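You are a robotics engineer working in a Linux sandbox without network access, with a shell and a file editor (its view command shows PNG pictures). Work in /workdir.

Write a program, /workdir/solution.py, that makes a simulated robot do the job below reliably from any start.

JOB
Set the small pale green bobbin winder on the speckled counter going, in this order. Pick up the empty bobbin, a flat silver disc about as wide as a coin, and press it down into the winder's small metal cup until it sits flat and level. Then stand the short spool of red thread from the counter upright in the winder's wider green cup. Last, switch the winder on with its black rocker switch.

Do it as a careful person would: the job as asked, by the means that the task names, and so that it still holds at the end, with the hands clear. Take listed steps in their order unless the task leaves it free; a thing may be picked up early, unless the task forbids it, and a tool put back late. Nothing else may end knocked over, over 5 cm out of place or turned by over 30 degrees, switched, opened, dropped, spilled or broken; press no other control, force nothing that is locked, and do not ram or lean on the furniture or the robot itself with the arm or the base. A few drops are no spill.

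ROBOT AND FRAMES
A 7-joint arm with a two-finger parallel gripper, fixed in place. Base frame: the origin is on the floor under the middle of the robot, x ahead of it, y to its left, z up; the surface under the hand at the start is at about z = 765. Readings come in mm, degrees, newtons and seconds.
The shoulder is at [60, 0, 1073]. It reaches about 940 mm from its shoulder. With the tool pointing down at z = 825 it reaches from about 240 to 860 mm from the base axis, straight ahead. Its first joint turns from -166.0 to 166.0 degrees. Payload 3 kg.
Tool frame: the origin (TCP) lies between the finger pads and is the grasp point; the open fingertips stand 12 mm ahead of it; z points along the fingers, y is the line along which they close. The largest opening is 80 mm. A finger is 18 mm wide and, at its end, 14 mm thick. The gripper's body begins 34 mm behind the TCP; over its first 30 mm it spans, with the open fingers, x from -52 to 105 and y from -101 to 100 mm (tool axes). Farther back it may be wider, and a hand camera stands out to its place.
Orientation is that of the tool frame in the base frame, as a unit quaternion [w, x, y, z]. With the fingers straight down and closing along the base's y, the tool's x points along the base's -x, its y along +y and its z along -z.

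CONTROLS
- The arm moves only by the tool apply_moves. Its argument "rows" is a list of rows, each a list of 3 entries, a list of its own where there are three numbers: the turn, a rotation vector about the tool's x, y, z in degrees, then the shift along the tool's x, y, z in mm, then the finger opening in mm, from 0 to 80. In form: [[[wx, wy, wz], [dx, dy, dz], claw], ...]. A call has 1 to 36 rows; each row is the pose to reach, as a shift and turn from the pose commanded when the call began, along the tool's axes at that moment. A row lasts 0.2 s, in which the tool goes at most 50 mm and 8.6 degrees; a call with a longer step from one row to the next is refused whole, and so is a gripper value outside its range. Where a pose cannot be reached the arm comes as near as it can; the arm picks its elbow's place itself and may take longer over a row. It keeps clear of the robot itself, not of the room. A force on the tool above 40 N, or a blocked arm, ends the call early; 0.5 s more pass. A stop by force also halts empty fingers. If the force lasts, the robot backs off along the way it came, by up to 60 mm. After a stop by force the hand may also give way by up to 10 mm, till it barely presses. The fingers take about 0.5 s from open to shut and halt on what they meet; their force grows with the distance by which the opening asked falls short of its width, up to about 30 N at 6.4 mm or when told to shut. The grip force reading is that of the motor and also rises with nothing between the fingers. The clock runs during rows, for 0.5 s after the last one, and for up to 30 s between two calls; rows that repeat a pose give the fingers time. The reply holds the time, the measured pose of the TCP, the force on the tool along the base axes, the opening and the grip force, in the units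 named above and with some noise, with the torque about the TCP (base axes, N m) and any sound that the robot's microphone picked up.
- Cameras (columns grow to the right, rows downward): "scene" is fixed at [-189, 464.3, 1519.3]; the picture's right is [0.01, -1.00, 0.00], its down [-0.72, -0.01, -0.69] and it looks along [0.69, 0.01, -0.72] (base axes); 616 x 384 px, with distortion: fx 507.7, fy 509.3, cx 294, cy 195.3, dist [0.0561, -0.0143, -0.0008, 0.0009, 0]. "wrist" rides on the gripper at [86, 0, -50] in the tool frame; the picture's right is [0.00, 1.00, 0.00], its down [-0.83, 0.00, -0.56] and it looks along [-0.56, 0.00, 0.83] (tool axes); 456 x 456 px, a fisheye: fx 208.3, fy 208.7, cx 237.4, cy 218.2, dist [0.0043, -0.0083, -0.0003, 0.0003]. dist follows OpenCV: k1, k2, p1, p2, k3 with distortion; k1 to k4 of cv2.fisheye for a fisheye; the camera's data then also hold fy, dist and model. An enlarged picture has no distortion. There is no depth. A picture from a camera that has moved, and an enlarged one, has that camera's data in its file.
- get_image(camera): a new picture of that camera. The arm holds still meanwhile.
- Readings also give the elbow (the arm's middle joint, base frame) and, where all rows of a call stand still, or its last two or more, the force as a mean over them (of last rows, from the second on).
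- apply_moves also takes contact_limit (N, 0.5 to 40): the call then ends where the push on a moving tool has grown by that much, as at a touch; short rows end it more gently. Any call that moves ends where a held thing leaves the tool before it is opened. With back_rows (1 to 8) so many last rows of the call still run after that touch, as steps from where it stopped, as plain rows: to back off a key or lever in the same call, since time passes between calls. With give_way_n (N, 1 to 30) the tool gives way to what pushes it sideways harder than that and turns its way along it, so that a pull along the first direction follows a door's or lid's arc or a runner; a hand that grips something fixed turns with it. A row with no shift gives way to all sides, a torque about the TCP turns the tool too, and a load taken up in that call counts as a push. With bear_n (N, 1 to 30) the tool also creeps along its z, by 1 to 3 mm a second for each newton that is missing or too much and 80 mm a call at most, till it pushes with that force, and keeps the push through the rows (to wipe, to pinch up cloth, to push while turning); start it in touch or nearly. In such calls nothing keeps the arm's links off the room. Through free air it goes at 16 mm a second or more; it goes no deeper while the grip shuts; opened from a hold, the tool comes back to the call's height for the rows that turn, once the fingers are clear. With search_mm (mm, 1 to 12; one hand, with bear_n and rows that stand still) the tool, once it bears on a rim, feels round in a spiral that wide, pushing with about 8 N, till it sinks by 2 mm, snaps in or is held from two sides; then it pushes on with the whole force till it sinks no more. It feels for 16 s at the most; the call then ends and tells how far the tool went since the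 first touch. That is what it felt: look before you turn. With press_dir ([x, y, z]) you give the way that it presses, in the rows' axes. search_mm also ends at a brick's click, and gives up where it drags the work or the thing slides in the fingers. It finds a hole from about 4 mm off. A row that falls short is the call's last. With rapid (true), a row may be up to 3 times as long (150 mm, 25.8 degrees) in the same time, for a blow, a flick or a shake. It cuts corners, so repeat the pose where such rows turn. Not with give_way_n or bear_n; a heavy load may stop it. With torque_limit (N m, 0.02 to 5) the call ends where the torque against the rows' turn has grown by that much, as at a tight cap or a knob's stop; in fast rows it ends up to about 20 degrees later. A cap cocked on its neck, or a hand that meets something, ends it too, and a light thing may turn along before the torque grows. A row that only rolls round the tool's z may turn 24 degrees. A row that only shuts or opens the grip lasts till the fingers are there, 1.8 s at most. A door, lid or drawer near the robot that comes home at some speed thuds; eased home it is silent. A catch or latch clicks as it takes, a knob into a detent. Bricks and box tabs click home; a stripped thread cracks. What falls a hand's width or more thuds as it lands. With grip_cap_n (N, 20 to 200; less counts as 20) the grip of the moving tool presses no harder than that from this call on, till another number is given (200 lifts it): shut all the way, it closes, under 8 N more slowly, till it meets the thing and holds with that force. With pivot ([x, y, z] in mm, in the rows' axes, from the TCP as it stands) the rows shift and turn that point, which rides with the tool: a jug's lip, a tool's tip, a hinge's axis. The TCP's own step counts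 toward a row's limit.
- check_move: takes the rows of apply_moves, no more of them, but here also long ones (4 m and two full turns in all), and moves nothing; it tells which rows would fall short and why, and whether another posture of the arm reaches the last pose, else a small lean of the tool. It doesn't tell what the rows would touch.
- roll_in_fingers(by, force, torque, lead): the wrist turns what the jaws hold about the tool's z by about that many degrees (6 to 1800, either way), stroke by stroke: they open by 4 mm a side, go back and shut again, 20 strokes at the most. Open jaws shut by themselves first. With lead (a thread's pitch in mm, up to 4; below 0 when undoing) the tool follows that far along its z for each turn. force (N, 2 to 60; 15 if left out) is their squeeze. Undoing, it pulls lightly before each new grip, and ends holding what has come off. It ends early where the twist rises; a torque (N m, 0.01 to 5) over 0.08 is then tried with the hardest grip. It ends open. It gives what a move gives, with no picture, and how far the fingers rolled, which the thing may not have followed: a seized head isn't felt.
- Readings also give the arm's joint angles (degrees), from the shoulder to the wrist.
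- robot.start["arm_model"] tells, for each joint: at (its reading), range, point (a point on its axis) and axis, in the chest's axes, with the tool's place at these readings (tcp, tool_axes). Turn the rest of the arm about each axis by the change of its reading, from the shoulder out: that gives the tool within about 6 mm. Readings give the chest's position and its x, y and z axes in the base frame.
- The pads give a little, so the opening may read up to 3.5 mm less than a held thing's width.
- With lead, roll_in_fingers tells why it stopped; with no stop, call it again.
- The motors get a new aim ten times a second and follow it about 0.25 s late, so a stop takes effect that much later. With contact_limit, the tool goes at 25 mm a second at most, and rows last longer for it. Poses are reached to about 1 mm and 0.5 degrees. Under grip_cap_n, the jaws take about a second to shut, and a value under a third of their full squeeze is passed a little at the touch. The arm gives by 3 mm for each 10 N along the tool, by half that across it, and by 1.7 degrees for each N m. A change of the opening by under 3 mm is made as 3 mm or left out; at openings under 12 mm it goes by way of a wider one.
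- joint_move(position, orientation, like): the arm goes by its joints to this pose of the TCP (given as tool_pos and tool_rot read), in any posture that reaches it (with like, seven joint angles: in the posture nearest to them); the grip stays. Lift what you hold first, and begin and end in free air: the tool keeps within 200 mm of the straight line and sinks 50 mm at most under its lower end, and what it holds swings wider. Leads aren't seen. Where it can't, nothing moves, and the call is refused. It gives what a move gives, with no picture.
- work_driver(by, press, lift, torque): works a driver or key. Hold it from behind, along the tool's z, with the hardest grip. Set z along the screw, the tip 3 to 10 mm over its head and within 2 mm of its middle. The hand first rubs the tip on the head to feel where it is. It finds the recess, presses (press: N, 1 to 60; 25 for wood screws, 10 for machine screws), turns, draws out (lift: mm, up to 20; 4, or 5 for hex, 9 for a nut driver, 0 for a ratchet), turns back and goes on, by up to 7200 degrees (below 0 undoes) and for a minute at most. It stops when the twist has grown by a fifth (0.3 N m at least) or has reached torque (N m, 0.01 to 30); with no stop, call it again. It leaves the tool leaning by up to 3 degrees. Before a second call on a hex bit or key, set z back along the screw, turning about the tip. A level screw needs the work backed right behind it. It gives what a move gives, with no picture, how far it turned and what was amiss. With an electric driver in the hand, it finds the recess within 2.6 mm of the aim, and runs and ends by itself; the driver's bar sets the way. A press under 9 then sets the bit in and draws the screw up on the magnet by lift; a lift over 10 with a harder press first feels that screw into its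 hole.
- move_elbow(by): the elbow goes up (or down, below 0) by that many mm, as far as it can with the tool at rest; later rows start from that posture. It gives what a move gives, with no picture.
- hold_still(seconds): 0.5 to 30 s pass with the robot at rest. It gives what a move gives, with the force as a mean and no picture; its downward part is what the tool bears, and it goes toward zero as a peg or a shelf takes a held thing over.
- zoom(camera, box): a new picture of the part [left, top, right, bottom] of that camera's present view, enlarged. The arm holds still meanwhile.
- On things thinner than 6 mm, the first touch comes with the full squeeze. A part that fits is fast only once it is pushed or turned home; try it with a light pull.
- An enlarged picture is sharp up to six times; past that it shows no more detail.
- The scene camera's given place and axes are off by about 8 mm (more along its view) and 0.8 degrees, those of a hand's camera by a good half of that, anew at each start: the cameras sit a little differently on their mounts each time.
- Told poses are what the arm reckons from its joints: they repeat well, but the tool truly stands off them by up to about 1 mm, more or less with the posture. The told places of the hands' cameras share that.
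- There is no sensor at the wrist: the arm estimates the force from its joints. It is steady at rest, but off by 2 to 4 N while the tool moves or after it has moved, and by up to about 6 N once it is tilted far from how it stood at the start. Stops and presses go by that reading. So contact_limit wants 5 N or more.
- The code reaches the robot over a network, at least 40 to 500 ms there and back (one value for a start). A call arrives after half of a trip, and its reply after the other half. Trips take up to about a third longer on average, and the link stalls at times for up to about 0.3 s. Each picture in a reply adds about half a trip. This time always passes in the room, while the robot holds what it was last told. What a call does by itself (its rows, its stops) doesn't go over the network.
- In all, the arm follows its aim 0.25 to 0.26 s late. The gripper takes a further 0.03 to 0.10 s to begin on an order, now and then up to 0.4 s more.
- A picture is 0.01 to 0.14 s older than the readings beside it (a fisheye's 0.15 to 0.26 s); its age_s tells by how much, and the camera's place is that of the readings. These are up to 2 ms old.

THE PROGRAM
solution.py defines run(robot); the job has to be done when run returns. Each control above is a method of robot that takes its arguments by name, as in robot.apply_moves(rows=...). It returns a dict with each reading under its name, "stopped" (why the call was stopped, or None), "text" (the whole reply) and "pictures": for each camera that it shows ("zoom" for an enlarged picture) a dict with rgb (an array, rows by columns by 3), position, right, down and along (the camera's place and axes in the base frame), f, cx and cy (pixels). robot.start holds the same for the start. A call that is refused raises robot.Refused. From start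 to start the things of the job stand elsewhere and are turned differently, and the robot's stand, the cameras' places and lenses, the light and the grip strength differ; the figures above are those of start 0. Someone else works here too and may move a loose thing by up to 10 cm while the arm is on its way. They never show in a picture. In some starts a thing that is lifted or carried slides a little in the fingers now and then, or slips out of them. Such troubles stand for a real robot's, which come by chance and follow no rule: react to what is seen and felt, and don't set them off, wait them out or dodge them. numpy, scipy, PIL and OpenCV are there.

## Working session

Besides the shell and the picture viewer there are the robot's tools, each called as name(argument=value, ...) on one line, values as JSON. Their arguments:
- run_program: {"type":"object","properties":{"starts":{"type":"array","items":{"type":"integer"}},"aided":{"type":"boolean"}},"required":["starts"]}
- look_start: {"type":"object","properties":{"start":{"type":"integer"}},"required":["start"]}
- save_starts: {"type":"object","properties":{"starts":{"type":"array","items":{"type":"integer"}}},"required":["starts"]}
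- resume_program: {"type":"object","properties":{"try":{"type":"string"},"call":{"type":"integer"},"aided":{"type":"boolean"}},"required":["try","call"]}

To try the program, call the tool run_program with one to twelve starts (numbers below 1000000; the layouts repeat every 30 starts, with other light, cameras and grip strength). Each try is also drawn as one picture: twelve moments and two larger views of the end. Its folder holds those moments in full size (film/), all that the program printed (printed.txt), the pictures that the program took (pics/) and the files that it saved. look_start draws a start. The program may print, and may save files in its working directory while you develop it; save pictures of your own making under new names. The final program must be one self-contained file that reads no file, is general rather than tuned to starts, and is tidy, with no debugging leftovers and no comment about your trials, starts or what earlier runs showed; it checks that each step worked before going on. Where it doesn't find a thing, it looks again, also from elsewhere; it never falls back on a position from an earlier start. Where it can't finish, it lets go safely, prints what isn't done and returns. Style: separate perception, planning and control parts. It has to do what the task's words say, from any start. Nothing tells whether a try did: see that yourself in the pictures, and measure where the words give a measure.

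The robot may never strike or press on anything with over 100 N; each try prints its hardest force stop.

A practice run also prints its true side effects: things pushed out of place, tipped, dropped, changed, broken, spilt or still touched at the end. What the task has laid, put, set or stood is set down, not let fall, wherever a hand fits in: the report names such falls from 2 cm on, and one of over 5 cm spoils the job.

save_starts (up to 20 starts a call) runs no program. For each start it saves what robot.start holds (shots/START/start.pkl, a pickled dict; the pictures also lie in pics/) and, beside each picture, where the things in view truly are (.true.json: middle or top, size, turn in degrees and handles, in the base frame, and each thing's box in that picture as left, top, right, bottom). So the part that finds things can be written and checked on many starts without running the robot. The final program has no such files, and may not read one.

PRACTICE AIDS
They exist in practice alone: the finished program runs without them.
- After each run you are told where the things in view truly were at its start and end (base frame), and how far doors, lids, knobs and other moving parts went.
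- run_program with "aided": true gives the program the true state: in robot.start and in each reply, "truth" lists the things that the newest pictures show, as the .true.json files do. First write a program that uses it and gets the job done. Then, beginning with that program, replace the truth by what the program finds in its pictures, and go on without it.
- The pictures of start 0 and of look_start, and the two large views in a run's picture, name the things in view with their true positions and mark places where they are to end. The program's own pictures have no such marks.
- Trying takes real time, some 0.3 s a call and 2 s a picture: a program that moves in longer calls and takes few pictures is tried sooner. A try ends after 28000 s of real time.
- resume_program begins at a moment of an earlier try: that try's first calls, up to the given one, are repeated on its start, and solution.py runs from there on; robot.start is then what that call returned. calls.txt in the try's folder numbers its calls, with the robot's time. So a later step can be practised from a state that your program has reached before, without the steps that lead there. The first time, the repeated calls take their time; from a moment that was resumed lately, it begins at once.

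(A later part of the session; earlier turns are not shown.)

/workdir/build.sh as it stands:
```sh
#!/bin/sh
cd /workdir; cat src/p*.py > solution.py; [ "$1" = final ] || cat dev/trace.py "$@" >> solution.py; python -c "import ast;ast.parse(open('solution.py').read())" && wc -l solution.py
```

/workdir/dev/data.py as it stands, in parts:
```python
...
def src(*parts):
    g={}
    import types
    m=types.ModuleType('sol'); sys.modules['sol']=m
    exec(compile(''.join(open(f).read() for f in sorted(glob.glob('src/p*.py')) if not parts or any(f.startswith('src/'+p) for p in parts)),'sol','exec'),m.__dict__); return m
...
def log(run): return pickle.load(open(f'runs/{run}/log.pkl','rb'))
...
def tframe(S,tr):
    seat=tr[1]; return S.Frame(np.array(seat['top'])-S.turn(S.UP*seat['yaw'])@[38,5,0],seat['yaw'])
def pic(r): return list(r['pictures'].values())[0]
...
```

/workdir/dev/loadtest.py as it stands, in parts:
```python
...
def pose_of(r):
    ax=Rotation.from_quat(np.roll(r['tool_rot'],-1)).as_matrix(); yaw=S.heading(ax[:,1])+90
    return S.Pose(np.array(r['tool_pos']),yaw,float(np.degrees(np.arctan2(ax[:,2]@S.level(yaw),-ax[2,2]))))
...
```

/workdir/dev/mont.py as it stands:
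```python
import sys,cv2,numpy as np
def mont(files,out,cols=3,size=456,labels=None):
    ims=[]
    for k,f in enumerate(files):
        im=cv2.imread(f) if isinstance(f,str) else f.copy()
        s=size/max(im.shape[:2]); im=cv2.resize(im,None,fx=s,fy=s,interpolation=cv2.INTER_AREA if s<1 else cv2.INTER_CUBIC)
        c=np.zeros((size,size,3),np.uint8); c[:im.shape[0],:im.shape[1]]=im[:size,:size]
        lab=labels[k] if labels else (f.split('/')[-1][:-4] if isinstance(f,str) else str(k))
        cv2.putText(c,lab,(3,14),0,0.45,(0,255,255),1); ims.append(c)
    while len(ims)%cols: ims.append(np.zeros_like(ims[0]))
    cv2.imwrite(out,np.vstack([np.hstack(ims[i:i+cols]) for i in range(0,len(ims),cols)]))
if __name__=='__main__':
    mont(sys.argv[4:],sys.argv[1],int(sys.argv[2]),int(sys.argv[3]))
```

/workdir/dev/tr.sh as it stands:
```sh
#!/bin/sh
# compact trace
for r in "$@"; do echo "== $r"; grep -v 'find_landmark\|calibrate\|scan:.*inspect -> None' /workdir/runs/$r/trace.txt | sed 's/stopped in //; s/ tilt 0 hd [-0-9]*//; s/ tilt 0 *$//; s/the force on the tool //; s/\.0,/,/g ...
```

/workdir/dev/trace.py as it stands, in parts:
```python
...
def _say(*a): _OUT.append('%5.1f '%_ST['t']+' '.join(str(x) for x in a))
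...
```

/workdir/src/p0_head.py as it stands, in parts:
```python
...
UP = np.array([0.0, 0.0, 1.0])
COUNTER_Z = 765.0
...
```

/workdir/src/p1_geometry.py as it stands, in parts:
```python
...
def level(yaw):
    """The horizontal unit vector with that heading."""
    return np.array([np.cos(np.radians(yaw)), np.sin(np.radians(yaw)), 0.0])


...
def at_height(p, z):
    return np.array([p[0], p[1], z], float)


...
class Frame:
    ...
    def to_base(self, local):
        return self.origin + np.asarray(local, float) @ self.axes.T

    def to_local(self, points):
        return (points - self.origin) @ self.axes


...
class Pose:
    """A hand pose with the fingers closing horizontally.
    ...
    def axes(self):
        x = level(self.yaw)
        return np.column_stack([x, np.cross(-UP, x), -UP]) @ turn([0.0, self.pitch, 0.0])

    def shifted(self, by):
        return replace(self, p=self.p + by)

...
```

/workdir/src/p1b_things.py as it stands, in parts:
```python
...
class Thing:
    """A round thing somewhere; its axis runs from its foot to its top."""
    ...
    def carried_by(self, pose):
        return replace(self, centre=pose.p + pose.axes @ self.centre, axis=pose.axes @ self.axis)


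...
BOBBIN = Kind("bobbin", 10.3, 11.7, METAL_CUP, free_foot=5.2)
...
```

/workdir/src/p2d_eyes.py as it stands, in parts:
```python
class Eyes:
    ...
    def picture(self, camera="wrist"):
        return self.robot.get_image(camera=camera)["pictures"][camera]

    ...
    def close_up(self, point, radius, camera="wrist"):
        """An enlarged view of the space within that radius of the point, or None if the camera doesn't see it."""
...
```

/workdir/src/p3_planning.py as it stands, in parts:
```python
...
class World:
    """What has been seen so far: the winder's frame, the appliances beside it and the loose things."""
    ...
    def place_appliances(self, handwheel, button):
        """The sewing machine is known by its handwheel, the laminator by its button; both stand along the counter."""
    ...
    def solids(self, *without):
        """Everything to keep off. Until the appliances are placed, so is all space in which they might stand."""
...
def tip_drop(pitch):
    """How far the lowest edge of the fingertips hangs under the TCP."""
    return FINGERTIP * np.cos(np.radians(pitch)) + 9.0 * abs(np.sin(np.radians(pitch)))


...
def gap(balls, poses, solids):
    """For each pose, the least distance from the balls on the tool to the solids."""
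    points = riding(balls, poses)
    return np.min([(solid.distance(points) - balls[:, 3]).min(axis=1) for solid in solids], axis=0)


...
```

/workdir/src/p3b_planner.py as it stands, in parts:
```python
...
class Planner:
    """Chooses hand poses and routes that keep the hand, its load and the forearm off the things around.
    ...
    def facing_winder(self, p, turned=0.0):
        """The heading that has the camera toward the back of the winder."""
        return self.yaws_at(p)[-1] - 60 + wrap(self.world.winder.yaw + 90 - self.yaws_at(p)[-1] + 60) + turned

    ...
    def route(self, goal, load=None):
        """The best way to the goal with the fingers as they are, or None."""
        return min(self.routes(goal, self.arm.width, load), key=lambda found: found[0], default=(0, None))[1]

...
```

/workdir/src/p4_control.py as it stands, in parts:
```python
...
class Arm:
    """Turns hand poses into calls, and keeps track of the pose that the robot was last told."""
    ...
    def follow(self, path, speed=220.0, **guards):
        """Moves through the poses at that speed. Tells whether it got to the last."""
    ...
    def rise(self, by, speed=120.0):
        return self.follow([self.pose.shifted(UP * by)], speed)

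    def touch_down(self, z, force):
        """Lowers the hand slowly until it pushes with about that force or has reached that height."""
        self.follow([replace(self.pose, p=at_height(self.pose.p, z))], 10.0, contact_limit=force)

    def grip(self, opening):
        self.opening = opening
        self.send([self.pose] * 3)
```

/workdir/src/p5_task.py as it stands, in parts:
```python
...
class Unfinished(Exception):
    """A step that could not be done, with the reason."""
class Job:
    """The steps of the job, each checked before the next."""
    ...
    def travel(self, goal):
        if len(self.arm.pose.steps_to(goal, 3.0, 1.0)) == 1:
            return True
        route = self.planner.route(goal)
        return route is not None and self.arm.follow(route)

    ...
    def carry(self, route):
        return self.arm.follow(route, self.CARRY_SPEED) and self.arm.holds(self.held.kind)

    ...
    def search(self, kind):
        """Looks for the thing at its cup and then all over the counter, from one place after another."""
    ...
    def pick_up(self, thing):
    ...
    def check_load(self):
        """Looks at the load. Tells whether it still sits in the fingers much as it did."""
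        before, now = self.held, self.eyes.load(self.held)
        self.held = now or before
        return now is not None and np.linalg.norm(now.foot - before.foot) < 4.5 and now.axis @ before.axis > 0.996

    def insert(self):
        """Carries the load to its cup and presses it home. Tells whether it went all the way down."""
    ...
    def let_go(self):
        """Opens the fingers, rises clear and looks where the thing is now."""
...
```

```bash
cd /workdir && cat > dev/scn.py <<'E'

# ---- dev scenarios: put things into awkward places
def _take(job,kind,pitch):
    old=Planner.grips_on_end
    Planner.grips_on_end=lambda s,t,step:[(c-1.1*abs(p.pitch-20),p) for c,p in old(s,t,5) if p.pitch==pitch] or old(s,t,step)
    try:
        for _ in range(5):
            if kind not in job.world.things: job.world.things[kind]=job.search(kind)
            if job.pick_up(job.world.things[kind]): break
    finally: Planner.grips_on_end=old
    job.check_load()
def _put(job,xy,turned,pitch,z=0.0,drop=0.0,look=True):
    arm=job.arm; F=job.world.winder; p=F.to_base((*xy,0)); pose=Pose(np.zeros(3),job.planner.facing_winder(p,turned),pitch); th=job.held.carried_by(pose)
    low=min(th.lowest,-tip_drop(pitch)); goal=pose.shifted(at_height(p-th.centre,COUNTER_Z+z-low))
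    r=job.planner.route(goal.shifted(UP*max(20,drop)),job.held) or [arm.pose.shifted(UP*80),goal.shifted(UP*100),goal.shifted(UP*max(20,drop))]
    job.carry(r)
    if drop: arm.follow([goal.shifted(UP*drop)],40.)
    else: job.carry([goal.shifted(UP*4)]); arm.touch_down(goal.p[2]-4,6)
    _say('PUT')
    if look: job.let_go()
    else: arm.grip(2*job.held.kind.radius+14); arm.rise(58); job.held=None
def _truth(job,k):
    job.eyes.picture(); return _ST['truth'][k]
def _scenario(prepare):
    survey=Job.survey
    def both(job): survey(job); prepare(job)
    Job.survey=both
E
cat > dev/exp_edge.py <<'E'
def _prep(job):
    _take(job,BOBBIN,45); _put(job,(0,-200),-40,-30,look=False); x=_truth(job,0); print(x); c=np.array(x['centre']); F=job.world.winder
    for turned,pitch,z in((-40,0,72),(-70,10,72),(-100,20,72),(-130,20,80),(-160,20,110),(-10,20,110),(20,10,150),(-40,20,200),(-130,20,220),(-90,20,270),(0,20,270)):
        yaw=job.planner.facing_winder(c,turned); _ST['tag']='edge'
        if job.travel(Pose(at_height(c+level(yaw)*max(0,z-90)*(0.3 if pitch<15 else -0.1),COUNTER_Z+z),yaw,pitch)):
            job.eyes.close_up(c+F.axes@[3,-4,0],32); job.eyes.close_up(c+F.axes@[30,-40,0],100)
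    print(_truth(job,0)); raise Unfinished('x')
_scenario(_prep)
E
./build.sh dev/scn.py dev/exp_edge.py
```

```text
1625 solution.py
```

run_program(starts=[91,92,93,95], aided=true)

```text
start 91: the program ran to its end; ended at 77 s after 77 calls; force stops 0; side effects: none; picture: runs/017_start91/film.png
truly, at the start (base frame, mm): empty bobbin middle [265.0, 321.0, 771.0], turned 142.0 degrees; bobbin winder bobbin seat top [518.0, 634.0, 811.0], turned -45.0 degrees; thread spool middle [371.0, 601.0, 786.0], turned -36.0 degrees; bobbin winder spool holder top [470.0, 689.0, 808.0], turned -45.0 degrees; bobbin winder power switch middle [471.0, 640.0, 813.0], turned to -7.0 degrees (shut -7.0, open 7.0); sewing machine handwheel middle [307.0, 697.0, 985.0], turned to 0.0 degrees (shut 0.0, open 360.0); thread spool middle [361.0, 431.0, 786.0], turned 45.0 degrees; laminator reverse button middle [598.0, 463.0, 858.0], slid to -0.0 (shut 0.0, open 3.0); sewing machine stitch dial middle [202.0, 704.0, 915.0], turned to 0.0 degrees (shut 0.0, open 70.0); thread spool middle [226.0, 792.0, 1071.0], turned 45.0 degrees; bobbin winder spindle cup middle [518.0, 634.0, 811.0], turned to 0.0 degrees (shut 0.0, open 360.0); sewing machine power switch middle [301.0, 704.0, 805.0], turned to -7.0 degrees (shut -7.0, open 7.0); bobbin winder middle [488.0, 658.0, 794.0], turned -45.0 degrees; card in a laminating pouch middle [566.0, 240.0, 795.0], turned -45.0 degrees
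truly, at the end (base frame, mm): empty bobbin middle [351.0, 509.0, 775.0], turned -79.0 degrees; bobbin winder bobbin seat top [518.0, 634.0, 811.0], turned -45.0 degrees; thread spool middle [369.0, 603.0, 786.0], turned -36.0 degrees; bobbin winder spool holder top [470.0, 689.0, 808.0], turned -45.0 degrees; bobbin winder power switch middle [471.0, 640.0, 813.0], turned to -7.0 degrees (shut -7.0, open 7.0); thread spool middle [361.0, 431.0, 786.0], turned 45.0 degrees; sewing machine handwheel middle [307.0, 697.0, 985.0], turned to 0.0 degrees (shut 0.0, open 360.0); sewing machine stitch dial middle [202.0, 704.0, 915.0], turned to 0.0 degrees (shut 0.0, open 70.0); sewing machine power switch middle [301.0, 704.0, 805.0], turned to -7.0 degrees (shut -7.0, open 7.0); laminator reverse button middle [598.0, 463.0, 858.0], slid to -0.0 (shut 0.0, open 3.0); thread spool middle [226.0, 792.0, 1071.0], turned 45.0 degrees; bobbin winder spindle cup middle [518.0, 634.0, 811.0], turned to 0.0 degrees (shut 0.0, open 360.0); bobbin winder middle [488.0, 658.0, 794.0], turned -45.0 degrees; card in a laminating pouch middle [566.0, 240.0, 795.0], turned -45.0 degrees; sewing machine middle [165.0, 857.0, 915.0], turned -45.0 degrees
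truly, parts that move: bobbin winder power switch turns from -7 (shut) to 7 (open) degrees: -7 at the start, -7 to -7 on the way, -7 at the end; sewing machine handwheel turns from 0 (shut) to 360 (open) degrees: 0 at the start, 0 to 0 on the way, 0 at the end; laminator reverse button slides from 0 (shut) to 3 (open) mm: -0 at the start, -0 to -0 on the way, -0 at the end; sewing machine stitch dial turns from 0 (shut) to 70 (open) degrees: 0 at the start, 0 to 0 on the way, 0 at the end; bobbin winder spindle cup turns from 0 (shut) to 360 (open) degrees: 0 at the start, 0 to 0 on the way, 0 at the end; sewing machine power switch turns from -7 (shut) to 7 (open) degrees: -7 at the start, -7 to -7 on the way, -7 at the end
{'name': 'empty bobbin', 'centre': [351.0, 509.0, 775.0], 'size': [21.0, 21.0, 12.0], 'yaw': -79.0, 'tilt': 90, 'foot_top_z': [761.0, 788.0]}
{'name': 'empty bobbin', 'centre': [351.0, 509.0, 775.0], 'size': [21.0, 21.0, 12.0], 'yaw': -79.0, 'tilt': 90, 'foot_top_z': [761.0, 788.0]}
Stopped because x. Not done: seat the bobbin in the metal cup; stand the red spool in the green cup; switch the winder on.

start 92: the program ran to its end; ended at 87 s after 77 calls; force stops 2, the hardest at 40 N; side effects: bobbin was not pressed home; picture: runs/017_start92/film.png
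truly, at the start (base frame, mm): empty bobbin middle [309.0, 322.0, 771.0], turned 125.0 degrees; bobbin winder bobbin seat top [518.0, 634.0, 811.0], turned -45.0 degrees; thread spool middle [477.0, 519.0, 786.0], turned -142.0 degrees; bobbin winder spool holder top [470.0, 689.0, 808.0], turned -45.0 degrees; bobbin winder power switch middle [471.0, 640.0, 813.0], turned to -7.0 degrees (shut -7.0, open 7.0); sewing machine stitch dial middle [202.0, 704.0, 915.0], turned to 0.0 degrees (shut 0.0, open 70.0)
truly, at the end (base frame, mm): empty bobbin middle [383.0, 527.0, 771.0], turned 29.0 degrees; bobbin winder bobbin seat top [518.0, 634.0, 811.0], turned -45.0 degrees; thread spool middle [484.0, 519.0, 786.0], turned -143.0 degrees; bobbin winder spool holder top [470.0, 689.0, 808.0], turned -45.0 degrees; bobbin winder power switch middle [471.0, 640.0, 813.0], turned to -7.0 degrees (shut -7.0, open 7.0); thread spool middle [361.0, 431.0, 786.0], turned 45.0 degrees; sewing machine handwheel middle [307.0, 697.0, 985.0], turned to 0.0 degrees (shut 0.0, open 360.0); sewing machine stitch dial middle [202.0, 704.0, 915.0], turned to 0.0 degrees (shut 0.0, open 70.0); laminator reverse button middle [598.0, 463.0, 858.0], slid to -0.0 (shut 0.0, open 3.0); sewing machine power switch middle [301.0, 704.0, 805.0], turned to -7.0 degrees (shut -7.0, open 7.0); thread spool middle [226.0, 792.0, 1071.0], turned 45.0 degrees; bobbin winder spindle cup middle [518.0, 634.0, 811.0], turned to 0.0 degrees (shut 0.0, open 360.0); bobbin winder middle [488.0, 658.0, 794.0], turned -45.0 degrees; card in a laminating pouch middle [566.0, 240.0, 795.0], turned -45.0 degrees; sewing machine middle [165.0, 857.0, 915.0], turned -45.0 degrees
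truly, parts that move: bobbin winder power switch turns from -7 (shut) to 7 (open) degrees: -7 at the start, -7 to -7 on the way, -7 at the end; sewing machine stitch dial turns from 0 (shut) to 70 (open) degrees: 0 at the start, 0 to 0 on the way, 0 at the end; sewing machine handwheel turns from 0 (shut) to 360 (open) degrees: 0 at the start, 0 to 0 on the way, 0 at the end; laminator reverse button slides from 0 (shut) to 3 (open) mm: -0 at the start, -0 to -0 on the way, -0 at the end; sewing machine power switch turns from -7 (shut) to 7 (open) degrees: -7 at the start, -7 to -7 on the way, -7 at the end; bobbin winder spindle cup turns from 0 (shut) to 360 (open) degrees: 0 at the start, 0 to 0 on the way, 0 at the end
{'name': 'empty bobbin', 'centre': [383.0, 527.0, 771.0], 'size': [21.0, 21.0, 12.0], 'yaw': 29.0, 'tilt': 180, 'foot_top_z': [765.0, 776.0]}
{'name': 'empty bobbin', 'centre': [383.0, 527.0, 771.0], 'size': [21.0, 21.0, 12.0], 'yaw': 29.0, 'tilt': 180, 'foot_top_z': [765.0, 776.0]}
Stopped because x. Not done: seat the bobbin in the metal cup; stand the red spool in the green cup; switch the winder on.

start 93: the program ran to its end; ended at 91 s after 77 calls; force stops 0; side effects: none; picture: runs/017_start93/film.png
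truly, at the start (base frame, mm): empty bobbin middle [306.0, 334.0, 771.0], turned -29.0 degrees; bobbin winder bobbin seat top [715.0, 182.0, 811.0], turned -90.0 degrees; thread spool middle [372.0, 378.0, 786.0], turned 99.0 degrees; bobbin winder spool holder top [720.0, 255.0, 808.0], turned -90.0 degrees; bobbin winder power switch middle [685.0, 220.0, 813.0], turned to -7.0 degrees (shut -7.0, open 7.0); thread spool middle [460.0, 150.0, 786.0], turned 0.0 degrees; laminator reverse button middle [650.0, 5.0, 858.0], slid to -0.0 (shut 0.0, open 3.0); card in a laminating pouch middle [470.0, -130.0, 795.0], turned -90.0 degrees; sewing machine handwheel middle [610.0, 376.0, 985.0], turned to 0.0 degrees (shut 0.0, open 360.0); bobbin winder spindle cup middle [715.0, 182.0, 811.0], turned to 0.0 degrees (shut 0.0, open 360.0); laminator middle [640.0, -130.0, 810.0], turned -90.0 degrees; sewing machine stitch dial middle [540.0, 455.0, 915.0], turned to 0.0 degrees (shut 0.0, open 70.0); bobbin winder middle [710.0, 220.0, 794.0], turned -90.0 degrees
truly, at the end (base frame, mm): empty bobbin middle [513.0, 217.0, 775.0], turned 48.0 degrees; bobbin winder bobbin seat top [715.0, 182.0, 811.0], turned -90.0 degrees; thread spool middle [372.0, 378.0, 786.0], turned 99.0 degrees; bobbin winder spool holder top [720.0, 255.0, 808.0], turned -90.0 degrees; bobbin winder power switch middle [685.0, 220.0, 813.0], turned to -7.0 degrees (shut -7.0, open 7.0); thread spool middle [460.0, 150.0, 786.0], turned 0.0 degrees; sewing machine handwheel middle [610.0, 376.0, 985.0], turned to 0.0 degrees (shut 0.0, open 360.0); sewing machine stitch dial middle [540.0, 455.0, 915.0], turned to 0.0 degrees (shut 0.0, open 70.0); sewing machine power switch middle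 [610.0, 385.0, 805.0], turned to -7.0 degrees (shut -7.0, open 7.0); laminator reverse button middle [650.0, 5.0, 858.0], slid to -0.0 (shut 0.0, open 3.0); thread spool middle [620.0, 500.0, 1071.0], turned 0.0 degrees; bobbin winder spindle cup middle [715.0, 182.0, 811.0], turned to 0.0 degrees (shut 0.0, open 360.0); bobbin winder middle [710.0, 220.0, 794.0], turned -90.0 degrees; card in a laminating pouch middle [470.0, -130.0, 795.0], turned -90.0 degrees; sewing machine middle [623.0, 590.0, 915.0], turned -90.0 degrees
truly, parts that move: bobbin winder power switch turns from -7 (shut) to 7 (open) degrees: -7 at the start, -7 to -7 on the way, -7 at the end; laminator reverse button slides from 0 (shut) to 3 (open) mm: -0 at the start, -0 to -0 on the way, -0 at the end; sewing machine handwheel turns from 0 (shut) to 360 (open) degrees: 0 at the start, 0 to 0 on the way, 0 at the end; bobbin winder spindle cup turns from 0 (shut) to 360 (open) degrees: 0 at the start, 0 to 0 on the way, 0 at the end; sewing machine stitch dial turns from 0 (shut) to 70 (open) degrees: 0 at the start, 0 to 0 on the way, 0 at the end; sewing machine power switch turns from -7 (shut) to 7 (open) degrees: -7 at the start, -7 to -7 on the way, -7 at the end
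{'name': 'empty bobbin', 'centre': [513.0, 217.0, 775.0], 'size': [21.0, 21.0, 12.0], 'yaw': 48.0, 'tilt': 90, 'foot_top_z': [761.0, 788.0]}
{'name': 'empty bobbin', 'centre': [513.0, 217.0, 775.0], 'size': [21.0, 21.0, 12.0], 'yaw': 48.0, 'tilt': 90, 'foot_top_z': [761.0, 788.0]}
Stopped because x. Not done: seat the bobbin in the metal cup; stand the red spool in the green cup; switch the winder on.

start 95: the program ran to its end; ended at 92 s after 105 calls; force stops 0; side effects: none; picture: runs/017_start95/film.png
truly, at the start (base frame, mm): empty bobbin middle [132.0, 574.0, 771.0], turned 61.0 degrees; bobbin winder bobbin seat top [377.0, 634.0, 811.0], turned -45.0 degrees; thread spool middle [110.0, 386.0, 786.0], turned 120.0 degrees; bobbin winder spool holder top [329.0, 689.0, 808.0], turned -45.0 degrees; bobbin winder power switch middle [329.0, 640.0, 813.0], turned to -7.0 degrees (shut -7.0, open 7.0); sewing machine handwheel middle [165.0, 698.0, 985.0], turned to 0.0 degrees (shut 0.0, open 360.0); laminator reverse button middle [456.0, 463.0, 858.0], slid to -0.0 (shut 0.0, open 3.0); thread spool middle [219.0, 431.0, 786.0], turned 45.0 degrees; thread spool middle [85.0, 792.0, 1071.0], turned 45.0 degrees; bobbin winder spindle cup middle [377.0, 634.0, 811.0], turned to 0.0 degrees (shut 0.0, open 360.0); sewing machine stitch dial middle [60.0, 704.0, 915.0], turned to 0.0 degrees (shut 0.0, open 70.0); bobbin winder middle [346.0, 658.0, 794.0], turned -45.0 degrees; sewing machine power switch middle [159.0, 704.0, 805.0], turned to -7.0 degrees (shut -7.0, open 7.0); card in a laminating pouch middle [424.0, 240.0, 795.0], turned -45.0 degrees; laminator middle [544.0, 361.0, 810.0], turned -45.0 degrees
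truly, at the end (base frame, mm): empty bobbin middle [209.0, 509.0, 775.0], turned 96.0 degrees; bobbin winder bobbin seat top [377.0, 634.0, 811.0], turned -45.0 degrees; thread spool middle [110.0, 386.0, 786.0], turned 120.0 degrees; bobbin winder spool holder top [329.0, 689.0, 808.0], turned -45.0 degrees; bobbin winder power switch middle [329.0, 640.0, 813.0], turned to -7.0 degrees (shut -7.0, open 7.0); thread spool middle [219.0, 431.0, 786.0], turned 45.0 degrees; sewing machine handwheel middle [165.0, 698.0, 985.0], turned to 0.0 degrees (shut 0.0, open 360.0); sewing machine stitch dial middle [60.0, 704.0, 915.0], turned to 0.0 degrees (shut 0.0, open 70.0); laminator reverse button middle [456.0, 463.0, 858.0], slid to -0.0 (shut 0.0, open 3.0); sewing machine power switch middle [159.0, 704.0, 805.0], turned to -7.0 degrees (shut -7.0, open 7.0); thread spool middle [85.0, 792.0, 1071.0], turned 45.0 degrees; bobbin winder spindle cup middle [377.0, 634.0, 811.0], turned to 0.0 degrees (shut 0.0, open 360.0); bobbin winder middle [346.0, 658.0, 794.0], turned -45.0 degrees; card in a laminating pouch middle [424.0, 240.0, 795.0], turned -45.0 degrees; sewing machine middle [23.0, 857.0, 915.0], turned -45.0 degrees
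truly, parts that move: bobbin winder power switch turns from -7 (shut) to 7 (open) degrees: -7 at the start, -7 to -7 on the way, -7 at the end; sewing machine handwheel turns from 0 (shut) to 360 (open) degrees: 0 at the start, 0 to 0 on the way, 0 at the end; laminator reverse button slides from 0 (shut) to 3 (open) mm: -0 at the start, -0 to -0 on the way, -0 at the end; bobbin winder spindle cup turns from 0 (shut) to 360 (open) degrees: 0 at the start, 0 to 0 on the way, 0 at the end; sewing machine stitch dial turns from 0 (shut) to 70 (open) degrees: 0 at the start, 0 to 0 on the way, 0 at the end; sewing machine power switch turns from -7 (shut) to 7 (open) degrees: -7 at the start, -7 to -7 on the way, -7 at the end
{'name': 'empty bobbin', 'centre': [209.0, 509.0, 775.0], 'size': [21.0, 21.0, 12.0], 'yaw': 96.0, 'tilt': 90, 'foot_top_z': [761.0, 788.0]}
{'name': 'empty bobbin', 'centre': [209.0, 509.0, 775.0], 'size': [21.0, 21.0, 12.0], 'yaw': 96.0, 'tilt': 90, 'foot_top_z': [761.0, 788.0]}
Stopped because x. Not done: seat the bobbin in the metal cup; stand the red spool in the green cup; switch the winder on.
```

```bash
cd /workdir && dev/tr.sh 017_start92 017_start91 017_start95 | cut -c1-200
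```

```text
== 017_start92
 1.1 #3 survey.rough_winder -> frame [16.9, -12.6, 0] 0.1 
 20.9 #16 survey.exact_winder -> frame [0, -0.4, 0] 0.1 
 23.2 #18 search:bobbin.inspect -> None 
 25.8 #29 scan:bobbin.inspect -> bobbin [111.5, -363.6, 5.9] TRUE [110.8, -363.4, 6]
 25.8 #29 search:bobbin.scan -> bobbin [111.5, -363.6, 5.9] TRUE [110.8, -363.4, 6]
 25.8 grasp -> plan [114.2, -365.5, 20] cost 13 yaw 325 pitch 45 top 270
 34.6 #32 pick_up.inspect -> bobbin [109.4, -364.3, 5.9] TRUE [110.8, -363.4, 6]
 40.7 #36 .load -> load[-13, 1.1, 7.3] lean 0.6 at [108.6, -365.3, 25.1] TRUE [109.4, -364.8, 25]
 46.6 #37 stop: row 23: passed its limit at 4 [8.7, -187.8, 46.6] w 18.7 []
 48.2 #38 stop: row 3: passed its limit at 40 [9.6, -182.7, 33.7] w 18.7 []
 49.7 #39 stop: row 4: changed by as much as [8.8, -181.9, 32.4] w 18.7 []
 49.7 #39 touch dz 16.5 xy err [0. 1.2] joints [ 8. 60. 55. 101. -34. 59. -109.]
 49.7 PUT
== 017_start91
 1.0 #3 survey.rough_winder -> frame [3.9, 0.6, 0] 2.7 
 19.3 #16 survey.exact_winder -> frame [-0.1, -0.6, 0] 0.0 
 21.3 #18 search:bobbin.inspect -> None 
 23.7 #29 scan:bobbin.inspect -> bobbin [81.1, -396.8, 5.9] TRUE [80.4, -395.2, 6]
 23.7 #29 search:bobbin.scan -> bobbin [81.1, -396.8, 5.9] TRUE [80.4, -395.2, 6]
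 23.7 grasp -> plan [83.7, -399, 20] cost 13 yaw 320 pitch 45 top 270
 31.6 #32 pick_up.inspect -> bobbin [79.6, -395.8, 5.9] TRUE [80.4, -395.2, 6]
 37.2 #36 .load -> load[-12.1, 0.2, 6.8] lean 4.5 at [79.4, -395.7, 26.5] TRUE [80.4, -395.2, 26]
 44.4 #39 stop: row 3: changed by as much as [8.6, -188.6, 18.2] w 18.2 []
 44.4 #39 touch dz 2.3 xy err [0.8 1. ] joints [ 6. 67. 58. 97. -34. 65. -112.]
 44.4 PUT
== 017_start95
 1.0 #3 survey.rough_winder -> frame [-13.4, 7.4, 0] 4.9 
 16.9 #15 survey.exact_winder -> frame [0.7, -0.4, 0] 0.0 
 20.1 #17 search:bobbin.inspect -> None 
 22.6 #28 scan:bobbin.inspect -> bobbin [-91.2, -211.8, 5.9] TRUE [-92.8, -210.7, 6]
 22.6 #28 search:bobbin.scan -> bobbin [-91.2, -211.8, 5.9] TRUE [-92.8, -210.7, 6]
 22.6 grasp -> plan [-92.1, -208.5, 20] cost 11 yaw 465 pitch 45 top 270
 27.9 #31 pick_up.inspect -> bobbin [-92, -210.4, 5.9] TRUE [-92.8, -210.7, 6]
 35.2 #36 let_go.inspect -> None 
 35.2 #44 let_go.scan -> None 
 39.3 #46 search:bobbin.inspect -> None 
 41.8 #57 scan:bobbin.inspect -> bobbin [-31.1, -258.1, 5.9] TRUE [-33.4, -257.3, 6]
 41.8 #57 search:bobbin.scan -> bobbin [-31.1, -258.1, 5.9] TRUE [-33.4, -257.3, 6]
 41.8 grasp -> plan [-30.8, -254.7, 20] cost 13 yaw 445 pitch 45 top 270
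 48.6 #60 pick_up.inspect -> bobbin [-32, -258.1, 5.9] TRUE [-33.4, -257.3, 6]
 54.5 #64 .load -> load[-12.9, 1.2, 7.9] lean 2.9 at [-30.8, -258.5, 25.1] TRUE [-32, -257.3, 25]
 60.4 #67 stop: row 4: changed by as much as [9.4, -188.3, 15.1] w 18.7 []
 60.4 #67 touch dz -0.8 xy err [-0.4 0.1] joints [ 11. 58. 55. 115. -28. 49. -104.]
 60.4 PUT
```

View /workdir/runs/017_start92/film.png

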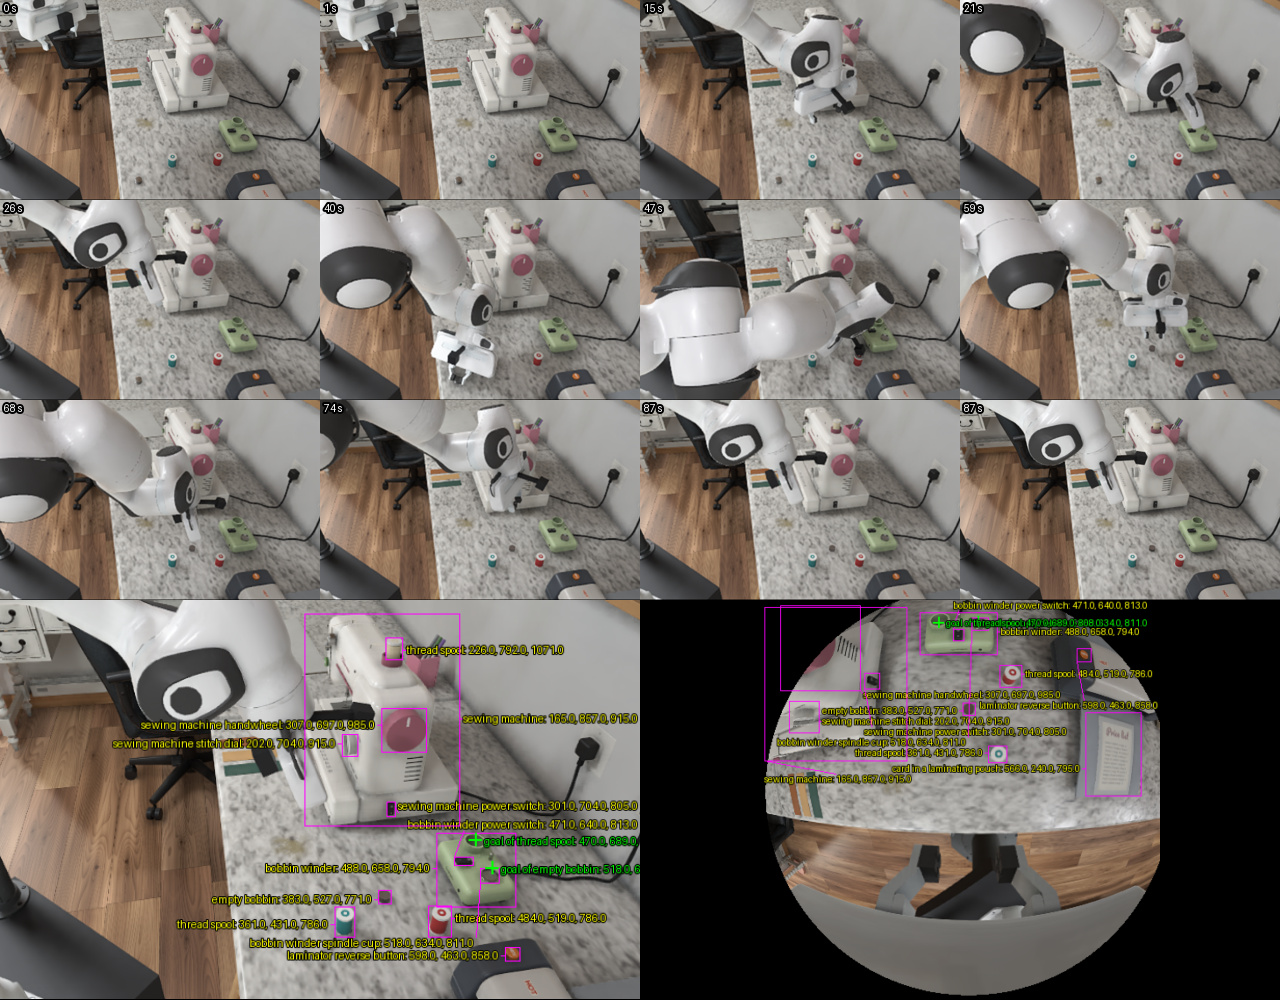

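```bash
cd /workdir && head -c 900 runs/016_start115/printed.txt; echo; cat > /tmp/a.py <<'E'
import sys; sys.path.insert(0,'dev')
from data import *
from loadtest import pose_of
S=src('p0','p1','p3')
L=log('017_start92'); tr=L[0][2]['truth']; F=tframe(S,tr); w=S.World(F); w.place_appliances(F.to_base((-157.5,-101,0)),F.to_base((215,-61,0)))
w.things[S.SPOOL]=S.Thing(S.SPOOL,np.array(tr[2]['centre']),S.UP)
for i in(37,38,39,40,41):
    r=L[i][2]; p=pose_of(r); rows=L[i][1]['rows']
    print(i,len(rows),F.to_local(p.p).round(),'pitch %.0f'%p.pitch,'model gap of hand to spool %.1f'%S.gap(S.HAND_BALLS,[p],w.solids('counter','winder','appliances'))[0],r['force'],[l for l in r['text'].splitlines() if 'heard' in l], r.get('truth') and (r['truth'][0]['centre'],r['truth'][0]['tilt']))
print([np.round(r[1]).tolist() for r in L[37][1]['rows'][:5]])
E
python /tmp/a.py; sed -n '44,52p' runs/015_start94/calls.txt
```

```text
start 47.2 [446.6 563.4 836.9] [-0.9, 0.1, -1.2] 18.2 STOP None [([446.0, 563.0, 822.0], 3), ([358.0, 122.0, 786.0], 0)] [448.0, 564.0, 811.0]
    []
touch (0, 0) 50.1 [446.2 563.6 832.2] [-2.6, -0.1, 0.5] 18.2 STOP stopped in row 6: the force on the tool changed by as much as was asked; the commanded pose now lies on the row's line, as far along as the tool got [([446.0, 563.0, 817.0], 3), ([358.0, 122.0, 786.0], 0)] [448.0, 564.0, 811.0]
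    ["stopped in row 6: the force on the tool changed by as much as was asked; the commanded pose now lies on the row's line, as far along as the tool got"]
search 67.5 [445.2 564.6 831.8] [-3.3, 0.7, 9.1] 18.2 STOP None [([445.0, 564.0, 817.0], 0), ([358.0, 122.0, 786.0], 0)] [446.0, 563.0, 811.0]
    ['mean force: [-0.42, 0.14, 7.83]', 'the tool went since the first touch: [-0.9, 1.0, -0.5]']
up 68.6 [446.8 563.4 832.6] [-1.4, 0.0, 0.1] 18.2 STOP Non
37 24 [   9. -188.   47.] pitch -30 model gap of hand to spool -8.1 [1.1, 2.8, 0.5] [] ([346.0, 517.0, 811.0], 75)
38 3 [  10. -183.   34.] pitch -23 model gap of hand to spool -8.4 [1.0, -0.2, 0.5] [] ([351.0, 520.0, 796.0], 68)
39 13 [   9. -182.   32.] pitch -22 model gap of hand to spool -8.6 [1.4, 2.0, 2.6] [] ([351.0, 521.0, 795.0], 67)
40 3 [   9. -182.   32.] pitch -22 model gap of hand to spool -8.4 [0.8, 2.2, -1.1] [] ([383.0, 527.0, 771.0], 180)
41 4 [   9. -183.   89.] pitch -23 model gap of hand to spool 43.6 [1.0, -1.6, -0.6] [] ([383.0, 527.0, 771.0], 180)
[[14.0, 0.0, -14.0], [28.0, 0.0, -28.0], [42.0, 0.0, -42.0], [56.0, -0.0, -57.0], [47.0, -6.0, -66.0]]
44 61.4 s zoom
45 63.4 s apply_moves
46 63.6 s zoom
47 65.1 s apply_moves
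48 67.2 s apply_moves
49 68.7 s apply_moves
50 70.1 s apply_moves
51 70.3 s zoom
52 73.7 s apply_moves
```

```bash
cd /workdir && cat > dev/exp_a.py <<'E'

def run(robot):
    arm=Arm(robot); arm.opening=0
    arm.rise(-6.5,10.); arm.grip(35); arm.rise(60); print(robot.get_image(camera='wrist')['truth'][0])
E
./build.sh dev/exp_a.py
```

```text
1594 solution.py
```

resume_program(try="015_start94", call=47, aided=true)

```text
start 94: the program ran to its end; ended at 70 s after 4 calls; force stops 0; side effects: none; picture: runs/018_start94/film.png
truly, at the start (base frame, mm): empty bobbin middle [688.0, 200.0, 771.0], turned -112.0 degrees; bobbin winder bobbin seat top [765.0, 82.0, 811.0], turned -90.0 degrees; thread spool middle [386.0, -74.0, 786.0], turned -89.0 degrees; bobbin winder spool holder top [770.0, 155.0, 808.0], turned -90.0 degrees; bobbin winder power switch middle [735.0, 120.0, 813.0], turned to -7.0 degrees (shut -7.0, open 7.0); sewing machine handwheel middle [660.0, 276.0, 985.0], turned to 0.0 degrees (shut 0.0, open 360.0); sewing machine stitch dial middle [590.0, 355.0, 915.0], turned to 0.0 degrees (shut 0.0, open 70.0); thread spool middle [670.0, 400.0, 1071.0], turned 0.0 degrees; sewing machine middle [673.0, 490.0, 915.0], turned -90.0 degrees; sewing machine power switch middle [660.0, 285.0, 805.0], turned to -7.0 degrees (shut -7.0, open 7.0); sewing machine foot lever middle [660.0, 559.0, 933.0], turned to 0.2 degrees (shut 0.0, open 40.0); thread spool middle [510.0, 50.0, 786.0], turned 0.0 degrees; sewing machine reverse button middle [607.0, 640.0, 985.0], slid to -0.0 (shut 0.0, open 3.0); leather bookmark middle [420.0, 520.0, 766.0], turned -90.0 degrees; sewing machine start button middle [607.0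, 640.0, 950.0], slid to -0.0 (shut 0.0, open 3.0)
truly, at the end (base frame, mm): empty bobbin middle [765.0, 81.0, 817.0], turned -20.0 degrees; bobbin winder bobbin seat top [765.0, 82.0, 811.0], turned -90.0 degrees; thread spool middle [386.0, -74.0, 786.0], turned -89.0 degrees; bobbin winder spool holder top [770.0, 155.0, 808.0], turned -90.0 degrees; bobbin winder power switch middle [735.0, 120.0, 813.0], turned to -7.0 degrees (shut -7.0, open 7.0); bobbin winder spindle cup middle [765.0, 82.0, 811.0], turned to -0.0 degrees (shut 0.0, open 360.0); bobbin winder middle [760.0, 120.0, 794.0], turned -90.0 degrees; laminator reverse button middle [700.0, -95.0, 858.0], slid to -0.0 (shut 0.0, open 3.0); bobbin winder cord middle [938.0, 88.0, 796.0]; sewing machine power switch middle [660.0, 285.0, 805.0], turned to -7.0 degrees (shut -7.0, open 7.0); bobbin winder plug middle [1016.0, 70.0, 925.0], turned -90.0 degrees; thread spool middle [510.0, 50.0, 786.0], turned 0.0 degrees; sewing machine cord middle [935.0, 283.0, 796.0]; laminator middle [690.0, -230.0, 810.0], turned -90.0 degrees; sewing machine middle [673.0, 490.0, 915.0], turned -90.0 degrees; thread spool middle [986.0, 126.0, 1221.0], turned -85.0 degrees
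truly, parts that move: bobbin winder power switch turns from -7 (shut) to 7 (open) degrees: -7 at the start, -7 to -7 on the way, -7 at the end; sewing machine handwheel turns from 0 (shut) to 360 (open) degrees: 0 at the start, 0 to 0 on the way, 0 at the end; sewing machine stitch dial turns from 0 (shut) to 70 (open) degrees: 0 at the start, 0 to 0 on the way, 0 at the end; sewing machine power switch turns from -7 (shut) to 7 (open) degrees: -7 at the start, -7 to -7 on the way, -7 at the end; sewing machine foot lever turns from 0 (shut) to 40 (open) degrees: 0.2 at the start, 0.2 to 0.2 on the way, 0.2 at the end; sewing machine reverse button slides from 0 (shut) to 3 (open) mm: -0 at the start, -0 to -0 on the way, -0 at the end; sewing machine start button slides from 0 (shut) to 3 (open) mm: -0 at the start, -0 to -0 on the way, -0 at the end; laminator reverse button slides from 0 (shut) to 3 (open) mm: -0 at the start, -0 to -0 on the way, -0 at the end
{'name': 'empty bobbin', 'centre': [765.0, 81.0, 817.0], 'size': [21.0, 21.0, 12.0], 'yaw': -20.0, 'tilt': 0, 'foot_top_z': [811.0, 822.0]}
```

```bash
cd /workdir && cat > dev/exp_a.py <<'E'

def run(robot):
    arm=Arm(robot); arm.opening=0
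    arm.rise(19,20.); arm.grip(35); arm.rise(50); print(robot.get_image(camera='wrist')['truth'][0])
E
./build.sh dev/exp_a.py
```

```text
1594 solution.py
```

resume_program(try="015_start94", call=47, aided=true)

```text
start 94: the program ran to its end; ended at 70 s after 4 calls; force stops 0; side effects: bobbin was not pressed home; picture: runs/019_start94/film.png
truly, at the start (base frame, mm): empty bobbin middle [688.0, 200.0, 771.0], turned -112.0 degrees; bobbin winder bobbin seat top [765.0, 82.0, 811.0], turned -90.0 degrees; thread spool middle [386.0, -74.0, 786.0], turned -89.0 degrees; bobbin winder spool holder top [770.0, 155.0, 808.0], turned -90.0 degrees; bobbin winder power switch middle [735.0, 120.0, 813.0], turned to -7.0 degrees (shut -7.0, open 7.0); sewing machine handwheel middle [660.0, 276.0, 985.0], turned to 0.0 degrees (shut 0.0, open 360.0); sewing machine stitch dial middle [590.0, 355.0, 915.0], turned to 0.0 degrees (shut 0.0, open 70.0); thread spool middle [670.0, 400.0, 1071.0], turned 0.0 degrees; sewing machine middle [673.0, 490.0, 915.0], turned -90.0 degrees; sewing machine power switch middle [660.0, 285.0, 805.0], turned to -7.0 degrees (shut -7.0, open 7.0); sewing machine foot lever middle [660.0, 559.0, 933.0], turned to 0.2 degrees (shut 0.0, open 40.0); thread spool middle [510.0, 50.0, 786.0], turned 0.0 degrees; sewing machine reverse button middle [607.0, 640.0, 985.0], slid to -0.0 (shut 0.0, open 3.0); leather bookmark middle [420.0, 520.0, 766.0], turned -90.0 degrees; sewing machine start button middle [607.0, 640.0, 950.0], slid to -0.0 (shut 0.0, open 3.0)
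truly, at the end (base frame, mm): empty bobbin middle [821.0, 106.0, 771.0], turned 142.0 degrees; bobbin winder bobbin seat top [765.0, 82.0, 811.0], turned -90.0 degrees; thread spool middle [386.0, -74.0, 786.0], turned -89.0 degrees; bobbin winder spool holder top [770.0, 155.0, 808.0], turned -90.0 degrees; bobbin winder power switch middle [735.0, 120.0, 813.0], turned to -7.0 degrees (shut -7.0, open 7.0); bobbin winder spindle cup middle [765.0, 82.0, 811.0], turned to -0.0 degrees (shut 0.0, open 360.0); bobbin winder middle [760.0, 120.0, 794.0], turned -90.0 degrees; laminator reverse button middle [700.0, -95.0, 858.0], slid to -0.0 (shut 0.0, open 3.0); bobbin winder cord middle [938.0, 88.0, 796.0]; bobbin winder plug middle [1016.0, 70.0, 925.0], turned -90.0 degrees; sewing machine power switch middle [660.0, 285.0, 805.0], turned to -7.0 degrees (shut -7.0, open 7.0); thread spool middle [510.0, 50.0, 786.0], turned 0.0 degrees; sewing machine cord middle [935.0, 283.0, 796.0]; laminator middle [690.0, -230.0, 810.0], turned -90.0 degrees; thread spool middle [986.0, 126.0, 1221.0], turned -85.0 degrees; sewing machine middle [673.0, 490.0, 915.0], turned -90.0 degrees
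truly, parts that move: bobbin winder power switch turns from -7 (shut) to 7 (open) degrees: -7 at the start, -7 to -7 on the way, -7 at the end; sewing machine handwheel turns from 0 (shut) to 360 (open) degrees: 0 at the start, 0 to 0 on the way, 0 at the end; sewing machine stitch dial turns from 0 (shut) to 70 (open) degrees: 0 at the start, 0 to 0 on the way, 0 at the end; sewing machine power switch turns from -7 (shut) to 7 (open) degrees: -7 at the start, -7 to -7 on the way, -7 at the end; sewing machine foot lever turns from 0 (shut) to 40 (open) degrees: 0.2 at the start, 0.2 to 0.2 on the way, 0.2 at the end; sewing machine reverse button slides from 0 (shut) to 3 (open) mm: -0 at the start, -0 to -0 on the way, -0 at the end; sewing machine start button slides from 0 (shut) to 3 (open) mm: -0 at the start, -0 to -0 on the way, -0 at the end; bobbin winder spindle cup turns from 0 (shut) to 360 (open) degrees: 0 at the start, 0 to 0 on the way, -0 at the end
{'name': 'empty bobbin', 'centre': [821.0, 106.0, 771.0], 'size': [21.0, 21.0, 12.0], 'yaw': 142.0, 'tilt': 0, 'foot_top_z': [765.0, 776.0]}
```

```bash
cd /workdir && cat > /tmp/a.py <<'E'
import sys; sys.path.insert(0,'dev')
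from data import *
ims=[];labs=[]
for run in('017_start91','017_start93','017_start95'):
    L=log(run); idx=[i for i,x in enumerate(L) if x[0]=='zoom' and x[3]=='edge']; print(run,idx)
    for i in idx[0::2][:8]: ims.append(pic(L[i][2])['rgb'][...,::-1].copy()); labs.append('%s %d'%(run[-2:],i))
mont(ims,'m0.png',8,200,labs)
E
python /tmp/a.py
```

```text
017_start91 [44, 45, 47, 48, 50, 51, 53, 54, 56, 57, 59, 60, 62, 63, 65, 66, 68, 69, 71, 72, 74, 75]
017_start93 [44, 45, 47, 48, 50, 51, 53, 54, 56, 57, 59, 60, 62, 63, 65, 66, 68, 69, 71, 72, 74, 75]
017_start95 [72, 73, 75, 76, 78, 79, 81, 82, 84, 85, 87, 88, 90, 91, 93, 94, 96, 97, 99, 100, 102, 103]
```

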